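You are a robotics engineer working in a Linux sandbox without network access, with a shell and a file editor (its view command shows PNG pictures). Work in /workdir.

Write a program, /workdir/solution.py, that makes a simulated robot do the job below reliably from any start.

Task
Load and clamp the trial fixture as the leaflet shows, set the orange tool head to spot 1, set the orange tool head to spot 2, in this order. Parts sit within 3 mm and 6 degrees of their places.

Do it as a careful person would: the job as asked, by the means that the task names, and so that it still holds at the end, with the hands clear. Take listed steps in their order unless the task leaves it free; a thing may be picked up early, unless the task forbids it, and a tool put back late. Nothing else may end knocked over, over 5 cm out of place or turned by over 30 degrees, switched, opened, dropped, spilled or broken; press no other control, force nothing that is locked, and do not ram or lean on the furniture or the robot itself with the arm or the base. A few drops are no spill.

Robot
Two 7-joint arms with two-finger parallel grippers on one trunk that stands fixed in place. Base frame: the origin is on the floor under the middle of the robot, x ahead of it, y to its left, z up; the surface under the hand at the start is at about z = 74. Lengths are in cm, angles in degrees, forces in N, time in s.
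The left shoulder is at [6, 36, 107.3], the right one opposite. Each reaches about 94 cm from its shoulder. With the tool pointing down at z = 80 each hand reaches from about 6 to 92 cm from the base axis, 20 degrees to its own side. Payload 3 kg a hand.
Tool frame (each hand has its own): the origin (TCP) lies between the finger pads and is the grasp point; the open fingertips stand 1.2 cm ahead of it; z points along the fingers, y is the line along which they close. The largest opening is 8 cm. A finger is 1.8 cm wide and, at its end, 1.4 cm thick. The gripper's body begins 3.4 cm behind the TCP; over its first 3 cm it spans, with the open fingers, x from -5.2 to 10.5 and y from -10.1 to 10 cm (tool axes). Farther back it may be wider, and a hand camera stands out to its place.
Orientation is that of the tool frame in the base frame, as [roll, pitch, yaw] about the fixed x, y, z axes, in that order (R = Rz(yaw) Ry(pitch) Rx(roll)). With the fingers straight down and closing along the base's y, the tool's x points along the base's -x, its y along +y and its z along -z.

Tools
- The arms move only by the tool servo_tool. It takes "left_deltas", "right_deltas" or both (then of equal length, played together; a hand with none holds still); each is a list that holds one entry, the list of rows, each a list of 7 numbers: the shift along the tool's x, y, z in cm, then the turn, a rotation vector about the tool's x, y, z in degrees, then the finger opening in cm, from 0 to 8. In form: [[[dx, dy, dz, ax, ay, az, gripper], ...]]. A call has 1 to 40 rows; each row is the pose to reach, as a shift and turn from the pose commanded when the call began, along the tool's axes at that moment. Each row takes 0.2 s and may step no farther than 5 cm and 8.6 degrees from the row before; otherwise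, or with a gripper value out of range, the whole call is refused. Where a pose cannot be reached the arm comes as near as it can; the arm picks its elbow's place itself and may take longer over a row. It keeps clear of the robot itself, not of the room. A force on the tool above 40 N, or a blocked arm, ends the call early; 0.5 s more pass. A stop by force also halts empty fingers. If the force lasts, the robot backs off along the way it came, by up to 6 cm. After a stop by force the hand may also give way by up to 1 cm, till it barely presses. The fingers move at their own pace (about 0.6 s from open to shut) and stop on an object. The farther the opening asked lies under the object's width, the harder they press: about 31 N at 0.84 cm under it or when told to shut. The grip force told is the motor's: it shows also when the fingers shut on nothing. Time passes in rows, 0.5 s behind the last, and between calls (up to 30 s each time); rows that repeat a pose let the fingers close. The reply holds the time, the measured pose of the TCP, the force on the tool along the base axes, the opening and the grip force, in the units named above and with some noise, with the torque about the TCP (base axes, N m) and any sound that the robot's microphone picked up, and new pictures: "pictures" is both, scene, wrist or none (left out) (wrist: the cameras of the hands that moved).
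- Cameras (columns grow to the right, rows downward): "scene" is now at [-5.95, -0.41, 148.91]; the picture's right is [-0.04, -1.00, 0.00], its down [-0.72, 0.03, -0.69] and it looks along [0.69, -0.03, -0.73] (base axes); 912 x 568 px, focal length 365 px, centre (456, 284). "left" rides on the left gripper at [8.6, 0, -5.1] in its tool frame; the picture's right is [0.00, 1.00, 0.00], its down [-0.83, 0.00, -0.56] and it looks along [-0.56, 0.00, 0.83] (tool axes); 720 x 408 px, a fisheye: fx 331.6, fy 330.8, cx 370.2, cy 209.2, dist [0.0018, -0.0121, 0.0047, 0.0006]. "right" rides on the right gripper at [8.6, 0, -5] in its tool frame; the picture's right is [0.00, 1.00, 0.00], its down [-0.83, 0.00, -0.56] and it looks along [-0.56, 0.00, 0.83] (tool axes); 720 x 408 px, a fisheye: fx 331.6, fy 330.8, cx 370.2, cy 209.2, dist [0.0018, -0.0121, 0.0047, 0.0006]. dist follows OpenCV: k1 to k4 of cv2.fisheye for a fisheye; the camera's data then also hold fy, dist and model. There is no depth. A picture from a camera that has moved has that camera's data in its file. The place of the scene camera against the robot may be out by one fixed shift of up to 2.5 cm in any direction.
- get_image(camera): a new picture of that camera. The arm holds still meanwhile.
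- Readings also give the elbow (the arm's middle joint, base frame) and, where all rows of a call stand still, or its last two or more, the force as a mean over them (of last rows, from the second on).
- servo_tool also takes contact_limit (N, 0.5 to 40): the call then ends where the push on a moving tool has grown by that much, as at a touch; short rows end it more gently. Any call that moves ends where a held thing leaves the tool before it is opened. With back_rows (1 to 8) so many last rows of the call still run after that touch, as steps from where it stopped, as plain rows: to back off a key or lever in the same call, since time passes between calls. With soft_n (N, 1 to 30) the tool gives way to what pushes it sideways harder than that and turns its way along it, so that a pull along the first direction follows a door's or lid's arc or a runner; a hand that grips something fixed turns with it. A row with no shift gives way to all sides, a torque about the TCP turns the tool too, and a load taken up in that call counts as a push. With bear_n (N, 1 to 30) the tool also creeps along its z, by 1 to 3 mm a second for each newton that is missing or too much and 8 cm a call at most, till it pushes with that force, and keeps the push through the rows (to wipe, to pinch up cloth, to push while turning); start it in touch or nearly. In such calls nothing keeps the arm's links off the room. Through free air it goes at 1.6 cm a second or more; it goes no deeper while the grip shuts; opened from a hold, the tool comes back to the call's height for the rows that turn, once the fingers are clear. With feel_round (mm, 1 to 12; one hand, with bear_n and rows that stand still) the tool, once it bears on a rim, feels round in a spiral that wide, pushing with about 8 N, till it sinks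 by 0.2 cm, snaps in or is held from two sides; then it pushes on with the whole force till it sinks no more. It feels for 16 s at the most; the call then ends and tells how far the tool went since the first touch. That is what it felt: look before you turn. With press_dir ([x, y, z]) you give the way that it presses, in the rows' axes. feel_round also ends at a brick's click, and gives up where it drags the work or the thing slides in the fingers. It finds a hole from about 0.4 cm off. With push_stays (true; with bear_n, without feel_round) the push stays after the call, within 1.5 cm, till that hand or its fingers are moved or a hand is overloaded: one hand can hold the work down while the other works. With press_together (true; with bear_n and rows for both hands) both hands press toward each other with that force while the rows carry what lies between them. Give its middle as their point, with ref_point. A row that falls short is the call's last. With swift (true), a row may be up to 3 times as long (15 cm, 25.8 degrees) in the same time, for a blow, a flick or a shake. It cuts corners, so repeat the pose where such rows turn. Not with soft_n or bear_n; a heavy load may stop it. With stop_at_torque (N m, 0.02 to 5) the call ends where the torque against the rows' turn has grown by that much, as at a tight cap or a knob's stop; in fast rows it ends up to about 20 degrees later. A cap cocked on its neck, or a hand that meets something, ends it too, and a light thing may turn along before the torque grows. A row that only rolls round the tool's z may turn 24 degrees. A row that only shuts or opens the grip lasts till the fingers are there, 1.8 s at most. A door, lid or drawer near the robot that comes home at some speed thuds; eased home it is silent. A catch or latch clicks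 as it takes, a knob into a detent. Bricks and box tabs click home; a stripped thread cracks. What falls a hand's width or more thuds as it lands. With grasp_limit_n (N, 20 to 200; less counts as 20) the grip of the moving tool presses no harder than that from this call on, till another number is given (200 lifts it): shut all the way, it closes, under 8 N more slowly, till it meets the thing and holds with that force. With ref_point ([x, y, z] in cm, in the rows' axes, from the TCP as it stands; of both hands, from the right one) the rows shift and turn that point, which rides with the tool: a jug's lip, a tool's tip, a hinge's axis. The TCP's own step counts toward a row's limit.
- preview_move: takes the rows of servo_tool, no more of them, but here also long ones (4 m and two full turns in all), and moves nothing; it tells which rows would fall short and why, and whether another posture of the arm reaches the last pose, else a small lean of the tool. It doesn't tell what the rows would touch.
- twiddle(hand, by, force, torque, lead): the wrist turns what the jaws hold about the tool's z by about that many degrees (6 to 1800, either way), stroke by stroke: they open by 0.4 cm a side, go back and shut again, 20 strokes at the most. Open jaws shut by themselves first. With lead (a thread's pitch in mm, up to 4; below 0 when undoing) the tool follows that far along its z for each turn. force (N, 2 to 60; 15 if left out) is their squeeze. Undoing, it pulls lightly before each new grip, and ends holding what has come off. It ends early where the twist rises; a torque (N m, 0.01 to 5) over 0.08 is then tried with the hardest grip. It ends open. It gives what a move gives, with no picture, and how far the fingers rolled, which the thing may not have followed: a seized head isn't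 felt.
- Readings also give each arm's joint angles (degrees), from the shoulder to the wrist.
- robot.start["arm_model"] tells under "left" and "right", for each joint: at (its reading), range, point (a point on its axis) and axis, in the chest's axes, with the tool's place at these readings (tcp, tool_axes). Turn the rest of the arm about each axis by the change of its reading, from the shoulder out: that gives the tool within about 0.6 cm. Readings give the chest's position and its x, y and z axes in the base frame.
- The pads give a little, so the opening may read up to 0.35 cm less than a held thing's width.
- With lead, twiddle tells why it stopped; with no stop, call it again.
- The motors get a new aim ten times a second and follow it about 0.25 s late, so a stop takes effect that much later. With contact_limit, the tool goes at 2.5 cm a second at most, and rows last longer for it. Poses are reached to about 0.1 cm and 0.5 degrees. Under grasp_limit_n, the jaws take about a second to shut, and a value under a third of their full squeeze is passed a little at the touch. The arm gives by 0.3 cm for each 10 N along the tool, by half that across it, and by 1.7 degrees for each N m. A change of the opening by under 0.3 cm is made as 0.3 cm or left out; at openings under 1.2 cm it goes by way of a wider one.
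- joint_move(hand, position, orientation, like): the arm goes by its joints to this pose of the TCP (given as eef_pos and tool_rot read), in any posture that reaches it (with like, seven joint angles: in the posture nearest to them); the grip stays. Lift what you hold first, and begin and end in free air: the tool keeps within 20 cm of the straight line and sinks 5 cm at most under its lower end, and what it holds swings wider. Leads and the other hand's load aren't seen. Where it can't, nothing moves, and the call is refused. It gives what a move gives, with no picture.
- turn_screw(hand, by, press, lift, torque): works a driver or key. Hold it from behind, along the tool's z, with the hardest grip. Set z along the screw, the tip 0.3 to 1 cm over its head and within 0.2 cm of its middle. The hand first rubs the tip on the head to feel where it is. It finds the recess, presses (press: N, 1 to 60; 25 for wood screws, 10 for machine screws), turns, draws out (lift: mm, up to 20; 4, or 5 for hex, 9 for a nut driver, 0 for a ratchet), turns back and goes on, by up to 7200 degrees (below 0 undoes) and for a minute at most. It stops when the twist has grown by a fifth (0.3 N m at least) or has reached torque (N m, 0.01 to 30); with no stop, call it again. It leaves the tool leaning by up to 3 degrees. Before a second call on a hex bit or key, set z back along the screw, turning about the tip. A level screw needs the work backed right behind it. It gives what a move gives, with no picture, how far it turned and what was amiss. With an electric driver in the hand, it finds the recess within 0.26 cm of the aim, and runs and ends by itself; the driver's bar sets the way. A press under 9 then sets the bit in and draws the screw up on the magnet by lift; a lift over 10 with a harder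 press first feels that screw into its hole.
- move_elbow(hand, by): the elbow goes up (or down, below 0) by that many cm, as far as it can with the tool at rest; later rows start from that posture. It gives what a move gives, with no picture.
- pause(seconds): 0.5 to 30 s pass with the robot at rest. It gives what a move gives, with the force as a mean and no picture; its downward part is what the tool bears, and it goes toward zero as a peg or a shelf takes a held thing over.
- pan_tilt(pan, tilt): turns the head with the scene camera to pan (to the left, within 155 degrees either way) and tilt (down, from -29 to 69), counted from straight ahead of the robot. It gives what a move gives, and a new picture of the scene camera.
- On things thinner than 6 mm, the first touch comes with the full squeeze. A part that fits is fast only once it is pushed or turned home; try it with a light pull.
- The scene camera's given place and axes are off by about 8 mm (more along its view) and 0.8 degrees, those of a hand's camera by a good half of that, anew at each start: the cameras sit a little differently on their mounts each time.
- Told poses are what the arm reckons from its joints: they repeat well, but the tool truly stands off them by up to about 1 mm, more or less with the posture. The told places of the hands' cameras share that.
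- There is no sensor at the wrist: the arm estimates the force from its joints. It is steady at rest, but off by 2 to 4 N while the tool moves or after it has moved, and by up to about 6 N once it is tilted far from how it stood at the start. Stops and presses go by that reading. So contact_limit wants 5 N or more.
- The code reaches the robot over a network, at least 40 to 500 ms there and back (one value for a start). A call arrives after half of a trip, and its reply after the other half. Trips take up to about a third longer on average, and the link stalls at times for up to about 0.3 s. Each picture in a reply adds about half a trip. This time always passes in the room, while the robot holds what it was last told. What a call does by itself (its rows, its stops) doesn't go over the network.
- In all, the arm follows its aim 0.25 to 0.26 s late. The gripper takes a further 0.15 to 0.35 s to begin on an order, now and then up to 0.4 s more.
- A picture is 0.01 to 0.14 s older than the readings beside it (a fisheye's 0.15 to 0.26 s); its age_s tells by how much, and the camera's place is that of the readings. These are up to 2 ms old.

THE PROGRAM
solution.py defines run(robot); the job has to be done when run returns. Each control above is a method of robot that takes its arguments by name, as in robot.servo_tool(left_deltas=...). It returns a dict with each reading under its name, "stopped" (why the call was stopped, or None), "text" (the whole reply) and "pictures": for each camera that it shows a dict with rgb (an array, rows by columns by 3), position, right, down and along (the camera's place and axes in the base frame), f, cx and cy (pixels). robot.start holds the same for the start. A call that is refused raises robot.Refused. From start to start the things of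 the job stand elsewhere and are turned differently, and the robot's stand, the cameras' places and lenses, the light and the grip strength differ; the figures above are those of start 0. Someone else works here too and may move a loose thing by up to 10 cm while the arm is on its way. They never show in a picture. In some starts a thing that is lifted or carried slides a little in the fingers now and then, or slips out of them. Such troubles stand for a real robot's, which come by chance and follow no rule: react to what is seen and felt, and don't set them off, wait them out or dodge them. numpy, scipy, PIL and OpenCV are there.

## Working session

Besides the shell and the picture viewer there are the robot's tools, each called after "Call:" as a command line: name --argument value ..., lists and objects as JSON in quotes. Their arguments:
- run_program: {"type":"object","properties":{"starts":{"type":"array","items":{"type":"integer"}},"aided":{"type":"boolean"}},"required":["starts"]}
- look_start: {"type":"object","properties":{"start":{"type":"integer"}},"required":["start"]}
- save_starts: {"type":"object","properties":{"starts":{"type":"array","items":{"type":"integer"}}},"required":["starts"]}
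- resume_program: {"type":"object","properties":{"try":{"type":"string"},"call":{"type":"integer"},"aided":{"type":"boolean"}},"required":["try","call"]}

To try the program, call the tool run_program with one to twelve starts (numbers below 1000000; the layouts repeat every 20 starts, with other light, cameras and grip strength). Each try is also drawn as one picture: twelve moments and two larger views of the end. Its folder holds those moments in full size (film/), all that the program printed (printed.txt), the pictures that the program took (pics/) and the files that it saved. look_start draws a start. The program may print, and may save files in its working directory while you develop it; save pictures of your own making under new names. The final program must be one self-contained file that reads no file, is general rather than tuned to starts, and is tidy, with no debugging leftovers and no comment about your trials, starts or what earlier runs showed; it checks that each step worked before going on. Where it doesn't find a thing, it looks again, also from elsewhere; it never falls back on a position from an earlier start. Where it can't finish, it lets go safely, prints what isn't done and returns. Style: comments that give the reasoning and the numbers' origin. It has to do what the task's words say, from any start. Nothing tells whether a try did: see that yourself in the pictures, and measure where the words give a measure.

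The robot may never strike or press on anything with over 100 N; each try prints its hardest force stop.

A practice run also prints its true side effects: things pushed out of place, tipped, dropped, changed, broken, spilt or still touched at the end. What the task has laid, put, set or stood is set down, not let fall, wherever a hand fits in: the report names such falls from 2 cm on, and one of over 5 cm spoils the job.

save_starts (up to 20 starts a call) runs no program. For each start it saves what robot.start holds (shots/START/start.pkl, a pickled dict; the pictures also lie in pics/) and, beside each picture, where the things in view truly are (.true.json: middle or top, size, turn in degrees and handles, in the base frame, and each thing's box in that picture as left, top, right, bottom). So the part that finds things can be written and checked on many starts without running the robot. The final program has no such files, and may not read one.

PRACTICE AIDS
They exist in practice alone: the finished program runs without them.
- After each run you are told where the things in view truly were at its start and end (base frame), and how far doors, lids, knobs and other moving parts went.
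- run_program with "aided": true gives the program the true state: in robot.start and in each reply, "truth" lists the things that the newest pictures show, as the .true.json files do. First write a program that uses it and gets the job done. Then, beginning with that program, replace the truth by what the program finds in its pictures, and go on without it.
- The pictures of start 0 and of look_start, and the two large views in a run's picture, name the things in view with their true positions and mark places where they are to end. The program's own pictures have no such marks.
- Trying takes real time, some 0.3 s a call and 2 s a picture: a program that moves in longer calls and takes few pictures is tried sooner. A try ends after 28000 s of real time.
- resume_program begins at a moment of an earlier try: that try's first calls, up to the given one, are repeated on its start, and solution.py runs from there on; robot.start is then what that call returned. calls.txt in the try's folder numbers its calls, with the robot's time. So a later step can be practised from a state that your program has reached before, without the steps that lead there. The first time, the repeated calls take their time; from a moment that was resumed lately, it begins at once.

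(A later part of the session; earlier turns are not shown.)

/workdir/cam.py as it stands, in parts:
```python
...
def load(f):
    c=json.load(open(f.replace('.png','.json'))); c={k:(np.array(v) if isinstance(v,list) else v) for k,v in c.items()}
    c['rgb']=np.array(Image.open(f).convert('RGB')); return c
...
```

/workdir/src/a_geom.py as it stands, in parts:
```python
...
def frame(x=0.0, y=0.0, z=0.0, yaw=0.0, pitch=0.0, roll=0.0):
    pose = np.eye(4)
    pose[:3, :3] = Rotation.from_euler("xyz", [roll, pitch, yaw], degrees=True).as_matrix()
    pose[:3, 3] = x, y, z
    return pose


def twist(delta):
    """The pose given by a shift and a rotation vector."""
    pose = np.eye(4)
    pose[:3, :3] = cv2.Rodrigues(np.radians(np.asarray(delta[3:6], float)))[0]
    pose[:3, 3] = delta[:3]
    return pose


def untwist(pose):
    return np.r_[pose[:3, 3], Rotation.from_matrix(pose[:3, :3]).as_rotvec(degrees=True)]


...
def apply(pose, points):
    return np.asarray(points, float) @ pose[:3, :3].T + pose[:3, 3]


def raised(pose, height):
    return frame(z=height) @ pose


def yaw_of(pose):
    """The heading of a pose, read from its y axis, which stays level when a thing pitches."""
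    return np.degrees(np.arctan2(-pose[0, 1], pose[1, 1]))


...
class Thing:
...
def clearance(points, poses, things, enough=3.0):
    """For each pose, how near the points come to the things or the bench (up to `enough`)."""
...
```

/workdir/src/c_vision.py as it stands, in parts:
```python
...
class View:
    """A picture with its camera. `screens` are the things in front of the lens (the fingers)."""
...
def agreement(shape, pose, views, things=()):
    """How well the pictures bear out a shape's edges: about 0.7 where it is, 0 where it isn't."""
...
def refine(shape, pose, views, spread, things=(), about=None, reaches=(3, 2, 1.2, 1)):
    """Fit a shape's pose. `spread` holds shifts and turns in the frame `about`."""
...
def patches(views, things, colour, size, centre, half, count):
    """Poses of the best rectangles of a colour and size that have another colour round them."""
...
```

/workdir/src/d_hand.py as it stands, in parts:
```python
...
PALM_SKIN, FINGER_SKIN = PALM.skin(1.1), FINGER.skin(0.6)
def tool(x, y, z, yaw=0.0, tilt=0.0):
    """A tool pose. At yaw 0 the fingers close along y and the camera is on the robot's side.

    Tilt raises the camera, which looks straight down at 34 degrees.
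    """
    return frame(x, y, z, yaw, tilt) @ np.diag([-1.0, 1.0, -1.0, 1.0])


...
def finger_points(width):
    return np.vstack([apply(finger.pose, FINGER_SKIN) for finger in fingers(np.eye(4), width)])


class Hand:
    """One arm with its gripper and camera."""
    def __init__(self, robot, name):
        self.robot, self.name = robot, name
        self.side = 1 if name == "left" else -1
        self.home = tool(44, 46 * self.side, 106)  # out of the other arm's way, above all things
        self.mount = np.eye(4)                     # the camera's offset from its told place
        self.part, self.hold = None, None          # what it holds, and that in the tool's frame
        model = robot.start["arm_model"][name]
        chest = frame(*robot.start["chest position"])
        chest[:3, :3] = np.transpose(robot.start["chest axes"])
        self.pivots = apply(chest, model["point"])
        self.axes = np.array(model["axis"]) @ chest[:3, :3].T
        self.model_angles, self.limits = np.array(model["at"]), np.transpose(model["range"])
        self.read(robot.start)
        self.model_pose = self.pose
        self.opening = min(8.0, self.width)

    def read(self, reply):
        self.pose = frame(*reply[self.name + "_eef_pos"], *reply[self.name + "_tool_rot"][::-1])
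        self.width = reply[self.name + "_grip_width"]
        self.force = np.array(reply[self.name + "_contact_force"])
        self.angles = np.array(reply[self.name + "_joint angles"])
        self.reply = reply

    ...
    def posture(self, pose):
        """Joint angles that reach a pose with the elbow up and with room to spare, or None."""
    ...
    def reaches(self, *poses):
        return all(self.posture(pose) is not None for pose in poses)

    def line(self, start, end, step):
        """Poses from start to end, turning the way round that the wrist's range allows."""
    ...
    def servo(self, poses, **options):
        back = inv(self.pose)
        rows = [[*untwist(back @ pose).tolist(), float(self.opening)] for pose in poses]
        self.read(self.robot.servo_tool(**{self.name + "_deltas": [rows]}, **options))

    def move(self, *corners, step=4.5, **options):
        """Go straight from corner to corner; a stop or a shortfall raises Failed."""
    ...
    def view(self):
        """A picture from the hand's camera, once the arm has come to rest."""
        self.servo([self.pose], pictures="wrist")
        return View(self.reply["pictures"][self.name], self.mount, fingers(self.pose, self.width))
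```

```bash
cd /workdir; cat > src/e_cell.py <<'EOF'


# --------------------------------------------------------------------------------- the bench

class Bench:
    """What is known of the things on the bench, and how the hands get about among them."""

    def __init__(self, robot):
        self.robot = robot
        self.hands = [Hand(robot, "left"), Hand(robot, "right")]
        self.origin = None                                  # the fixture's pose
        self.clamps = dict.fromkeys(SPOTS, CLAMP_OPEN)      # each lever's angle
        self.head = PARK                                    # y of the tool head
        self.scenery, self.loose, self.loaded = [], [], []  # things to avoid, to load, loaded

    def lever(self, y, angle):
        return self.origin @ frame(CLAMP_PIVOT[0], y, CLAMP_PIVOT[1], pitch=-angle)

    def things(self, *but):
        """All known things but the given things and shapes."""
        things = self.scenery + self.loose + self.loaded
        if self.origin is not None:
            things += [Thing(FIXTURE, self.origin),
                       Thing(TOOL_HEAD, self.origin @ frame(y=self.head)),
                       *(Thing(LEVER, self.lever(*clamp)) for clamp in self.clamps.items())]
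        return [thing for thing in things if thing not in but and thing.shape not in but]

    def travel(self, hand, goal):
        if goal is not hand.home:
            for other in self.hands:
                if other is not hand and gap(other.pose, other.home)[0] > 2:
                    self.travel(other, other.home)
        points, things = np.vstack([PALM_SKIN, finger_points(hand.opening)]), self.things()
        start, end = hand.pose, goal
        for height in np.arange(min(start[2, 3], end[2, 3]), 130, 2):
            a, b = (raised(pose, max(0, height - pose[2, 3])) for pose in (start, end))
            if clearance(points, [a, *hand.line(a, b, 3)], things).min() > 1.9:
                break
        hand.move(start, a, b, end, goal)

    def look(self, hand, target, distance, yaw, tilt):
        """A picture of a point, from as near to the given view as the hand can safely get."""
        pose = tool(*target, yaw, tilt)
        # The camera sits at (8.6, 0, -5) in the tool's frame and looks along (-0.56, 0, 0.83).
        pose = pose @ frame(0.56 * distance - 8.6, 0, 5 - 0.83 * distance)
        points = np.vstack([PALM_SKIN, finger_points(hand.opening)])
        for _ in range(40):
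            if clearance(points, [pose], self.things())[0] < 2.9:
                pose = raised(pose, 2)
            elif not hand.reaches(pose):
                pose = frame(*0.06 * (tool(55, 30 * hand.side, 100) - pose)[:3, 3]) @ pose
            else:
                break
        self.travel(hand, pose)
        return hand.view()

    def find_fixture(self):
        view = View(self.robot.start["pictures"]["scene"])
        for plate in patches([view], [], MAROON, (23, 45.8), np.array([60, 0, 75.6]), 60, 1):
            yaw = (yaw_of(plate) + 90) % 180 - 90
            _, pose = max((scan(FIXTURE, frame(*plate[:2, 3], TABLE_Z, yaw + turn) @ frame(-3.5, -6.5),
                                [view], [], 7, 0.7) for turn in range(-9, 10, 3)), key=lambda a: a[0])
            self.origin = refine(FIXTURE, pose, [view], [1, 1, 0.01, 0.01, 0.01, 3])

    def calibrate(self, hand):
        views = []
        for y, distance, yaw, tilt in ((4, 36, 0, 5), (0, 20, 35, 10), (4, 18, 0, 0),
                                       (0, 20, -55, 30), (6, 20, -90, 0)):
            views.append(self.look(hand, apply(self.origin, [0, y * hand.side, BAR_TOP]),
                                   distance, yaw * hand.side, tilt))
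            if len(views) == 1 and hand is self.hands[0]:
                _, pose = max((scan(FIXTURE, self.origin @ frame(yaw=turn), views, [], 7, 0.4)
                               for turn in (-3, -1.5, 0, 1.5, 3)), key=lambda a: a[0])
                self.origin = refine(FIXTURE, pose, views, [1, 1, 0.01, 0.01, 0.01, 3], reaches=(8, 5, 3, 2))
                print('first', untwist(self.origin))

        def model(x):
            return (self.origin @ twist([*x[:3], 0, 0, x[3]]),
                    [view.told @ twist(x[4:]) for view in views])

        x = fit(FIXTURE, views, model, [1, 1, .05, 1, .5, .5, .5, .5, .5, .5],
                self.things(FIXTURE), (8, 8, 5, 3, 2, 1.2, 1))
        self.origin, cameras = model(x)
        hand.mount = twist(x[4:])
        for view, camera in zip(views, cameras):
            view.pose = camera
        print(hand.name, x, untwist(self.origin), [round(agreement(FIXTURE, self.origin, [v], self.things(FIXTURE)), 2) for v in views])
        return views


def run(robot):
    bench = Bench(robot)
    bench.find_fixture()
    for hand, spots in zip(bench.hands, (((-12, 12, 30, -40, 30), (0, 40, 32, -50, 25), (-8, 38, 32, 0, 15)),
                                         ((-12, -12, 30, 40, 30), (8, -34, 32, 50, 25), (-4, -36, 32, 0, 15)))):
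        bench.calibrate(hand)
        for x, y, *how in spots:
            bench.look(hand, apply(bench.origin, [x, y, 0]), *how)
    bench.travel(hand, hand.home)
    robot.get_image(camera="scene")
    for hand in bench.hands:
        like = hand.posture(hand.home)
        r = robot.joint_move(hand=hand.name, position=hand.reply[hand.name + "_eef_pos"],
                             orientation=hand.reply[hand.name + "_tool_rot"], like=like.tolist())
        print(hand.angles, like, r["text"])
EOF
cat > rec.py <<'EOF'


# ---- development recorder
import pickle as _pickle, traceback as _tb
np.set_printoptions(precision=2, suppress=True, linewidth=170)
_run = run
class _Rec:
    def __init__(s, robot):
        s._r = robot; s.start = robot.start; s.Refused = robot.Refused; s.n = 0
        s.f = open('rec.pkl', 'wb'); s._put('start', {}, robot.start)
    def _put(s, name, kw, r):
        if isinstance(r, dict):
            r = dict(r); r['pictures'] = {k: {**p, 'rgb': cv2.imencode('.png', np.asarray(p['rgb']))[1]} for k, p in (r.get('pictures') or {}).items()}
        _pickle.dump((name, kw, r), s.f); s.f.flush()
    def __getattr__(s, name):
        fn = getattr(s._r, name)
        def call(**kw):
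            s.n += 1
            try: r = fn(**kw)
            except s.Refused as e:
                s._put(name, kw, str(e)); print('   #', s.n, name, 'REFUSED', e); raise
            s._put(name, kw, r)
            h = 'left' if 'left_deltas' in kw else 'right' if 'right_deltas' in kw else kw.get('hand')
            if h and h + '_eef_pos' in r:
                print('   #', s.n, r.get('time'), h[0], r[h + '_eef_pos'], r[h + '_tool_rot'], 'w', r[h + '_grip_width'], 'f', r[h + '_contact_force'], 'j', [round(a) for a in r[h + '_joint angles']],
                      *[f'{k}={v}' for k, v in kw.items() if k in ('pictures', 'contact_limit', 'feel_round', 'bear_n')], r.get('stopped') or '', r.get('heard') or '')
            else: print('   #', s.n, name, kw)
            return r
        return call
def run(robot):
    _run(_Rec(robot))
EOF
cat > mk.sh <<'EOF'
#!/bin/sh
# mk.sh [final]
cd /workdir; cat src/[a-y]_*.py > solution.py; [ "$1" = final ] || cat rec.py >> solution.py; python -c "import solution" && wc -l solution.py
EOF
chmod +x mk.sh
cat >> dev.py <<'EOF'
def records(run):
    f=open(glob.glob(f'/workdir/runs/{run:03d}_*/rec.pkl')[0],'rb'); out=[]
    while True:
        try: n,kw,r=pickle.load(f)
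        except Exception: return out
        if isinstance(r,dict):
            for p in r['pictures'].values(): p['rgb']=cv2.imdecode(p['rgb'],-1)
        out.append((n,kw,r))
def start_of(run): return int(glob.glob(f'/workdir/runs/{run:03d}_*')[0].split('start')[1])
class Replay:
    class Refused(Exception): pass
    def __init__(s,run): s.rec=records(run); s.start=s.rec[0][2]; s.n=0
    def __getattr__(s,name):
        def call(**kw):
            s.n+=1; n,k,r=s.rec[s.n]; assert n==name and set(k)==set(kw),(s.n,n,name,set(k),set(kw))
            if isinstance(r,str): raise s.Refused(r)
            return r
        return call
EOF
python - <<'EOF'
s=open('/workdir/src/d_hand.py').read()
s=s.replace('''        self.servo([self.pose], pictures="wrist")
''','''        if abs(abs(yaw_of(self.pose)) - 90) < 3: print(self.robot.get_image(camera=self.name).keys())
        self.servo([self.pose], pictures="wrist")
''')
open('/workdir/src/d_hand.py','w').write(s)
EOF
./mk.sh
cat > t4.py <<'EOF'
from dev import *
class Fake:
    class Refused(Exception): pass
    def __init__(s,n): s.start=pickle.load(open(f'shots/{n}/start.pkl','rb')); s.r=dict(s.start); s.t=0
    def servo_tool(s,pictures=None,**kw):
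        for h in('left','right'):
            if h+'_deltas' in kw:
                rows=kw[h+'_deltas'][0]; assert len(rows)<=40
                d=np.diff(np.r_[[[0]*7],rows],axis=0); assert norm(d[:,:3],axis=1).max()<5 and norm(d[:,3:6],axis=1).max()<8.6,d
                p=frame(*s.r[h+'_eef_pos'],*s.r[h+'_tool_rot'][::-1])@twist(rows[-1]); s.t+=len(rows)*.2+.7
                s.r[h+'_eef_pos']=p[:3,3];s.r[h+'_tool_rot']=Rotation.from_matrix(p[:3,:3]).as_euler('xyz',degrees=True)
                if len(rows)>1: print(h,len(rows),p[:3,3],round(yaw_of(p)),round(s.t))
        return dict(s.r)
    def get_image(s,**kw): return dict(s.r)
    joint_move=get_image
fit0=fit
def fit(shape,views,model,spread,*a,**k): return fit0(shape,views,model,spread,*a,**k)*(views[0].fisheye is None)
scan0=scan
def scan(shape,pose,views,*a): return scan0(shape,pose,views,*a) if views[0].fisheye is None else (0,pose)
for n in (6,15): t=time.time();run(Fake(n));print(time.time()-t)
EOF
python t4.py
```

```text
800 solution.py
right 12 [ 44. -46. 106.] 0 3
left 7 [ 59.08  20.57 103.69] 0 5
first [66.4  16.44 74.   -0.    0.   -0.28]
left 9 [65.95 16.13 89.77] 35 9
left 10 [64.94 20.44 89.84] 0 12
left 15 [68.43 13.53 91.24] -55 17
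left 13 [66.43 25.04 91.5 ] -90 21
dict_keys(['stopped', 'text', 'time', 'left_eef_pos', 'left_tool_rot', 'left_contact_force', 'left_ft_torque', 'left_grip_width', 'left_grasp_force', 'left_joint angles', 'left_elbow', 'right_eef_pos', 'right_tool_rot', 'right_contact_force', 'right_ft_torque', 'right_grip_width', 'right_grasp_force', 'right_joint angles', 'right_elbow', 'chest position', 'chest axes', 'head pan, tilt', 'pictures', 'arm_model'])
left [ 0.17  0.12  0.   -0.1  -0.03 -0.07  0.03 -0.34  0.18  0.12] [66.57 16.56 74.   -0.    0.   -0.38] [np.float64(0.71), np.float64(0.71), np.float64(0.71), np.float64(0.71), np.float64(0.71)]
left 14 [56.83 26.81 95.33] -40 25
left 13 [67.26 56.05 97.48] -50 30
left 12 [55.4  54.61 97.24] 0 34
left 8 [ 44.  46. 106.] 0 37
right 18 [ 57.19  12.56 103.69] 0 41
right 10 [65.45 14.06 90.39] -35 45
right 10 [65.06 12.56 89.84] 0 48
right 15 [62.79 -1.65 94.98] 55 53
right 13 [66.53  7.96 91.5 ] 90 57
dict_keys(['stopped', 'text', 'time', 'left_eef_pos', 'left_tool_rot', 'left_contact_force', 'left_ft_torque', 'left_grip_width', 'left_grasp_force', 'left_joint angles', 'left_elbow', 'right_eef_pos', 'right_tool_rot', 'right_contact_force', 'right_ft_torque', 'right_grip_width', 'right_grasp_force', 'right_joint angles', 'right_elbow', 'chest position', 'chest axes', 'head pan, tilt', 'pictures', 'arm_model'])
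right [ 0.91  0.32 -0.    0.36 -0.08 -0.14 -0.19 -0.03  0.2   0.14] [67.48 16.87 74.   -0.    0.   -0.03] [np.float64(0.69), np.float64(0.69), np.float64(0.69), np.float64(0.69), np.float64(0.68)]
right 15 [57.49  4.51 95.61] 40 62
right 11 [ 73.46 -18.18  97.77] 50 66
right 12 [ 60.04 -19.12  97.24] 0 70
right 12 [ 44. -46. 106.] 0 74
[  4.1  -2.    2.7 123.    0.   59.    6.5] [-14.76 -26.48   0.01 147.34   0.02  59.15 -14.71] time: 0.0
left_eef_pos: [58.71, 29.71, 105.79]
left_tool_rot: [179.9, 0.0, 179.7]
left_contact_force: [0.0, 0.0, 0.0]
left_ft_torque: [0.0, 0.0, 0.0]
left_grip_width: 8.01
left_grasp_force: 0.0
left_joint angles: [4.1, -2.0, 2.7, 123.0, 0.0, 59.0, 6.5]
left_elbow: [13.09, 35.12, 139.19]
right_eef_pos: [49.84, -13.47, 106.27]
right_tool_rot: [-180.0, 0.0, -180.0]
right_contact_force: [0.0, 0.0, 0.0]
right_ft_torque: [0.0, 0.0, 0.0]
right_grip_width: 8.01
right_grasp_force: 0.1
right_joint angles: [21.5, -8.7, 5.5, 129.9, 1.0, 58.8, 26.5]
right_elbow: [8.8, -34.0, 139.8]
chest position: [-0.01, -0.01, 107.29]
chest axes: [[1.0, -0.0002, 0.0], [0.0002, 1.0, 0.0], [0.0, 0.0, 1.0]]
head pan, tilt: [9.6, 45.4]
[ 21.5  -8.7   5.5 129.9   1.   58.8  26.5] [-14.73 -26.46  -0.   147.31   0.02  59.14 -14.72] time: 0.0
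left_eef_pos: [58.71, 29.71, 105.79]
left_tool_rot: [179.9, 0.0, 179.7]
left_contact_force: [0.0, 0.0, 0.0]
left_ft_torque: [0.0, 0.0, 0.0]
left_grip_width: 8.01
left_grasp_force: 0.0
left_joint angles: [4.1, -2.0, 2.7, 123.0, 0.0, 59.0, 6.5]
left_elbow: [13.09, 35.12, 139.19]
right_eef_pos: [49.84, -13.47, 106.27]
right_tool_rot: [-180.0, 0.0, -180.0]
right_contact_force: [0.0, 0.0, 0.0]
right_ft_torque: [0.0, 0.0, 0.0]
right_grip_width: 8.01
right_grasp_force: 0.1
right_joint angles: [21.5, -8.7, 5.5, 129.9, 1.0, 58.8, 26.5]
right_elbow: [8.8, -34.0, 139.8]
chest position: [-0.01, -0.01, 107.29]
chest axes: [[1.0, -0.0002, 0.0], [0.0002, 1.0, 0.0], [0.0, 0.0, 1.0]]
head pan, tilt: [9.6, 45.4]
2.258232593536377
right 9 [ 44. -46. 106.] 0 2
left 8 [ 38.74  14.45 103.69] 0 5
first [47.09 11.83 74.   -0.   -0.   -0.02]
left 9 [46.64 11.52 89.77] 35 8
left 10 [45.61 15.83 89.84] 0 12
left 15 [49.12  8.92 91.24] -55 16
left 13 [47.09 20.43 91.5 ] -90 21
dict_keys(['stopped', 'text', 'time', 'left_eef_pos', 'left_tool_rot', 'left_contact_force', 'left_ft_torque', 'left_grip_width', 'left_grasp_force', 'left_joint angles', 'left_elbow', 'right_eef_pos', 'right_tool_rot', 'right_contact_force', 'right_ft_torque', 'right_grip_width', 'right_grasp_force', 'right_joint angles', 'right_elbow', 'chest position', 'chest axes', 'head pan, tilt', 'pictures', 'arm_model'])
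left [ 0.11  0.14 -0.   -0.1  -0.03  0.01 -0.07 -0.17  0.2   0.11] [47.19 11.97 74.   -0.   -0.   -0.13] [np.float64(0.74), np.float64(0.74), np.float64(0.74), np.float64(0.74), np.float64(0.75)]
left 15 [37.4  22.16 95.33] -40 25
left 13 [47.71 51.46 97.48] -50 29
left 12 [35.85 49.99 97.23] 0 33
left 7 [ 44.  46. 106.] 0 36
right 17 [ 37.84   7.97 103.69] 0 40
right 9 [46.74 12.28 89.77] -35 44
right 10 [45.7   7.97 89.84] 0 48
right 15 [49.23 14.87 91.24] 55 52
right 13 [47.18  3.37 91.5 ] 90 56
dict_keys(['stopped', 'text', 'time', 'left_eef_pos', 'left_tool_rot', 'left_contact_force', 'left_ft_torque', 'left_grip_width', 'left_grasp_force', 'left_joint angles', 'left_elbow', 'right_eef_pos', 'right_tool_rot', 'right_contact_force', 'right_ft_torque', 'right_grip_width', 'right_grasp_force', 'right_joint angles', 'right_elbow', 'chest position', 'chest axes', 'head pan, tilt', 'pictures', 'arm_model'])
right [-0.25 -0.62 -0.    0.29  0.16  0.15 -0.1   0.45 -0.09  0.09] [46.95 11.35 73.99 -0.   -0.    0.16] [np.float64(0.78), np.float64(0.78), np.float64(0.78), np.float64(0.78), np.float64(0.78)]
right 14 [37.16  1.15 95.33] 40 61
right 11 [ 55.47 -22.12  97.47] 50 64
right 12 [ 39.62 -24.66  97.23] 0 68
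right 10 [ 44. -46. 106.] 0 72
[ 21.6  -5.7   5.3 120.9   0.6  64.8  26.7] [-14.75 -26.47   0.01 147.33   0.01  59.14 -14.76] time: 0.0
left_eef_pos: [52.38, 12.2, 109.98]
left_tool_rot: [180.0, 0.0, 180.0]
left_contact_force: [0.0, 0.0, 0.0]
left_ft_torque: [0.0, 0.0, 0.0]
left_grip_width: 7.99
left_grasp_force: 0.1
left_joint angles: [21.6, -5.7, 5.3, 120.9, 0.6, 64.8, 26.7]
left_elbow: [10.39, 33.41, 139.61]
right_eef_pos: [57.3, -32.13, 112.82]
right_tool_rot: [-180.0, 0.0, 180.0]
right_contact_force: [0.0, 0.0, 0.0]
right_ft_torque: [0.0, 0.0, 0.0]
right_grip_width: 7.99
right_grasp_force: 0.0
right_joint angles: [0.5, -7.9, 3.6, 119.1, 0.6, 68.7, 3.9]
right_elbow: [9.8, -35.4, 139.71]
chest position: [0.02, -0.01, 107.31]
chest axes: [[1.0, 0.0, 0.0], [0.0, 1.0, 0.0], [0.0, 0.0, 1.0]]
head pan, tilt: [6.4, 51.2]
[  0.5  -7.9   3.6 119.1   0.6  68.7   3.9] [-14.76 -26.52  -0.02 147.36   0.02  59.13 -14.81] time: 0.0
left_eef_pos: [52.38, 12.2, 109.98]
left_tool_rot: [180.0, 0.0, 180.0]
left_contact_force: [0.0, 0.0, 0.0]
left_ft_torque: [0.0, 0.0, 0.0]
left_grip_width: 7.99
left_grasp_force: 0.1
left_joint angles: [21.6, -5.7, 5.3, 120.9, 0.6, 64.8, 26.7]
left_elbow: [10.39, 33.41, 139.61]
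right_eef_pos: [57.3, -32.13, 112.82]
right_tool_rot: [-180.0, 0.0, 180.0]
right_contact_force: [0.0, 0.0, 0.0]
right_ft_torque: [0.0, 0.0, 0.0]
right_grip_width: 7.99
right_grasp_force: 0.0
right_joint angles: [0.5, -7.9, 3.6, 119.1, 0.6, 68.7, 3.9]
right_elbow: [9.8, -35.4, 139.71]
chest position: [0.02, -0.01, 107.31]
chest axes: [[1.0, 0.0, 0.0], [0.0, 1.0, 0.0], [0.0, 0.0, 1.0]]
head pan, tilt: [6.4, 51.2]
1.8444266319274902
```

```bash
cd /workdir; sed -i 's/tool(44, 46 \* self.side, 106)/tool(40, 56 * self.side, 106)/' src/d_hand.py; ./mk.sh
```

```text
800 solution.py
```

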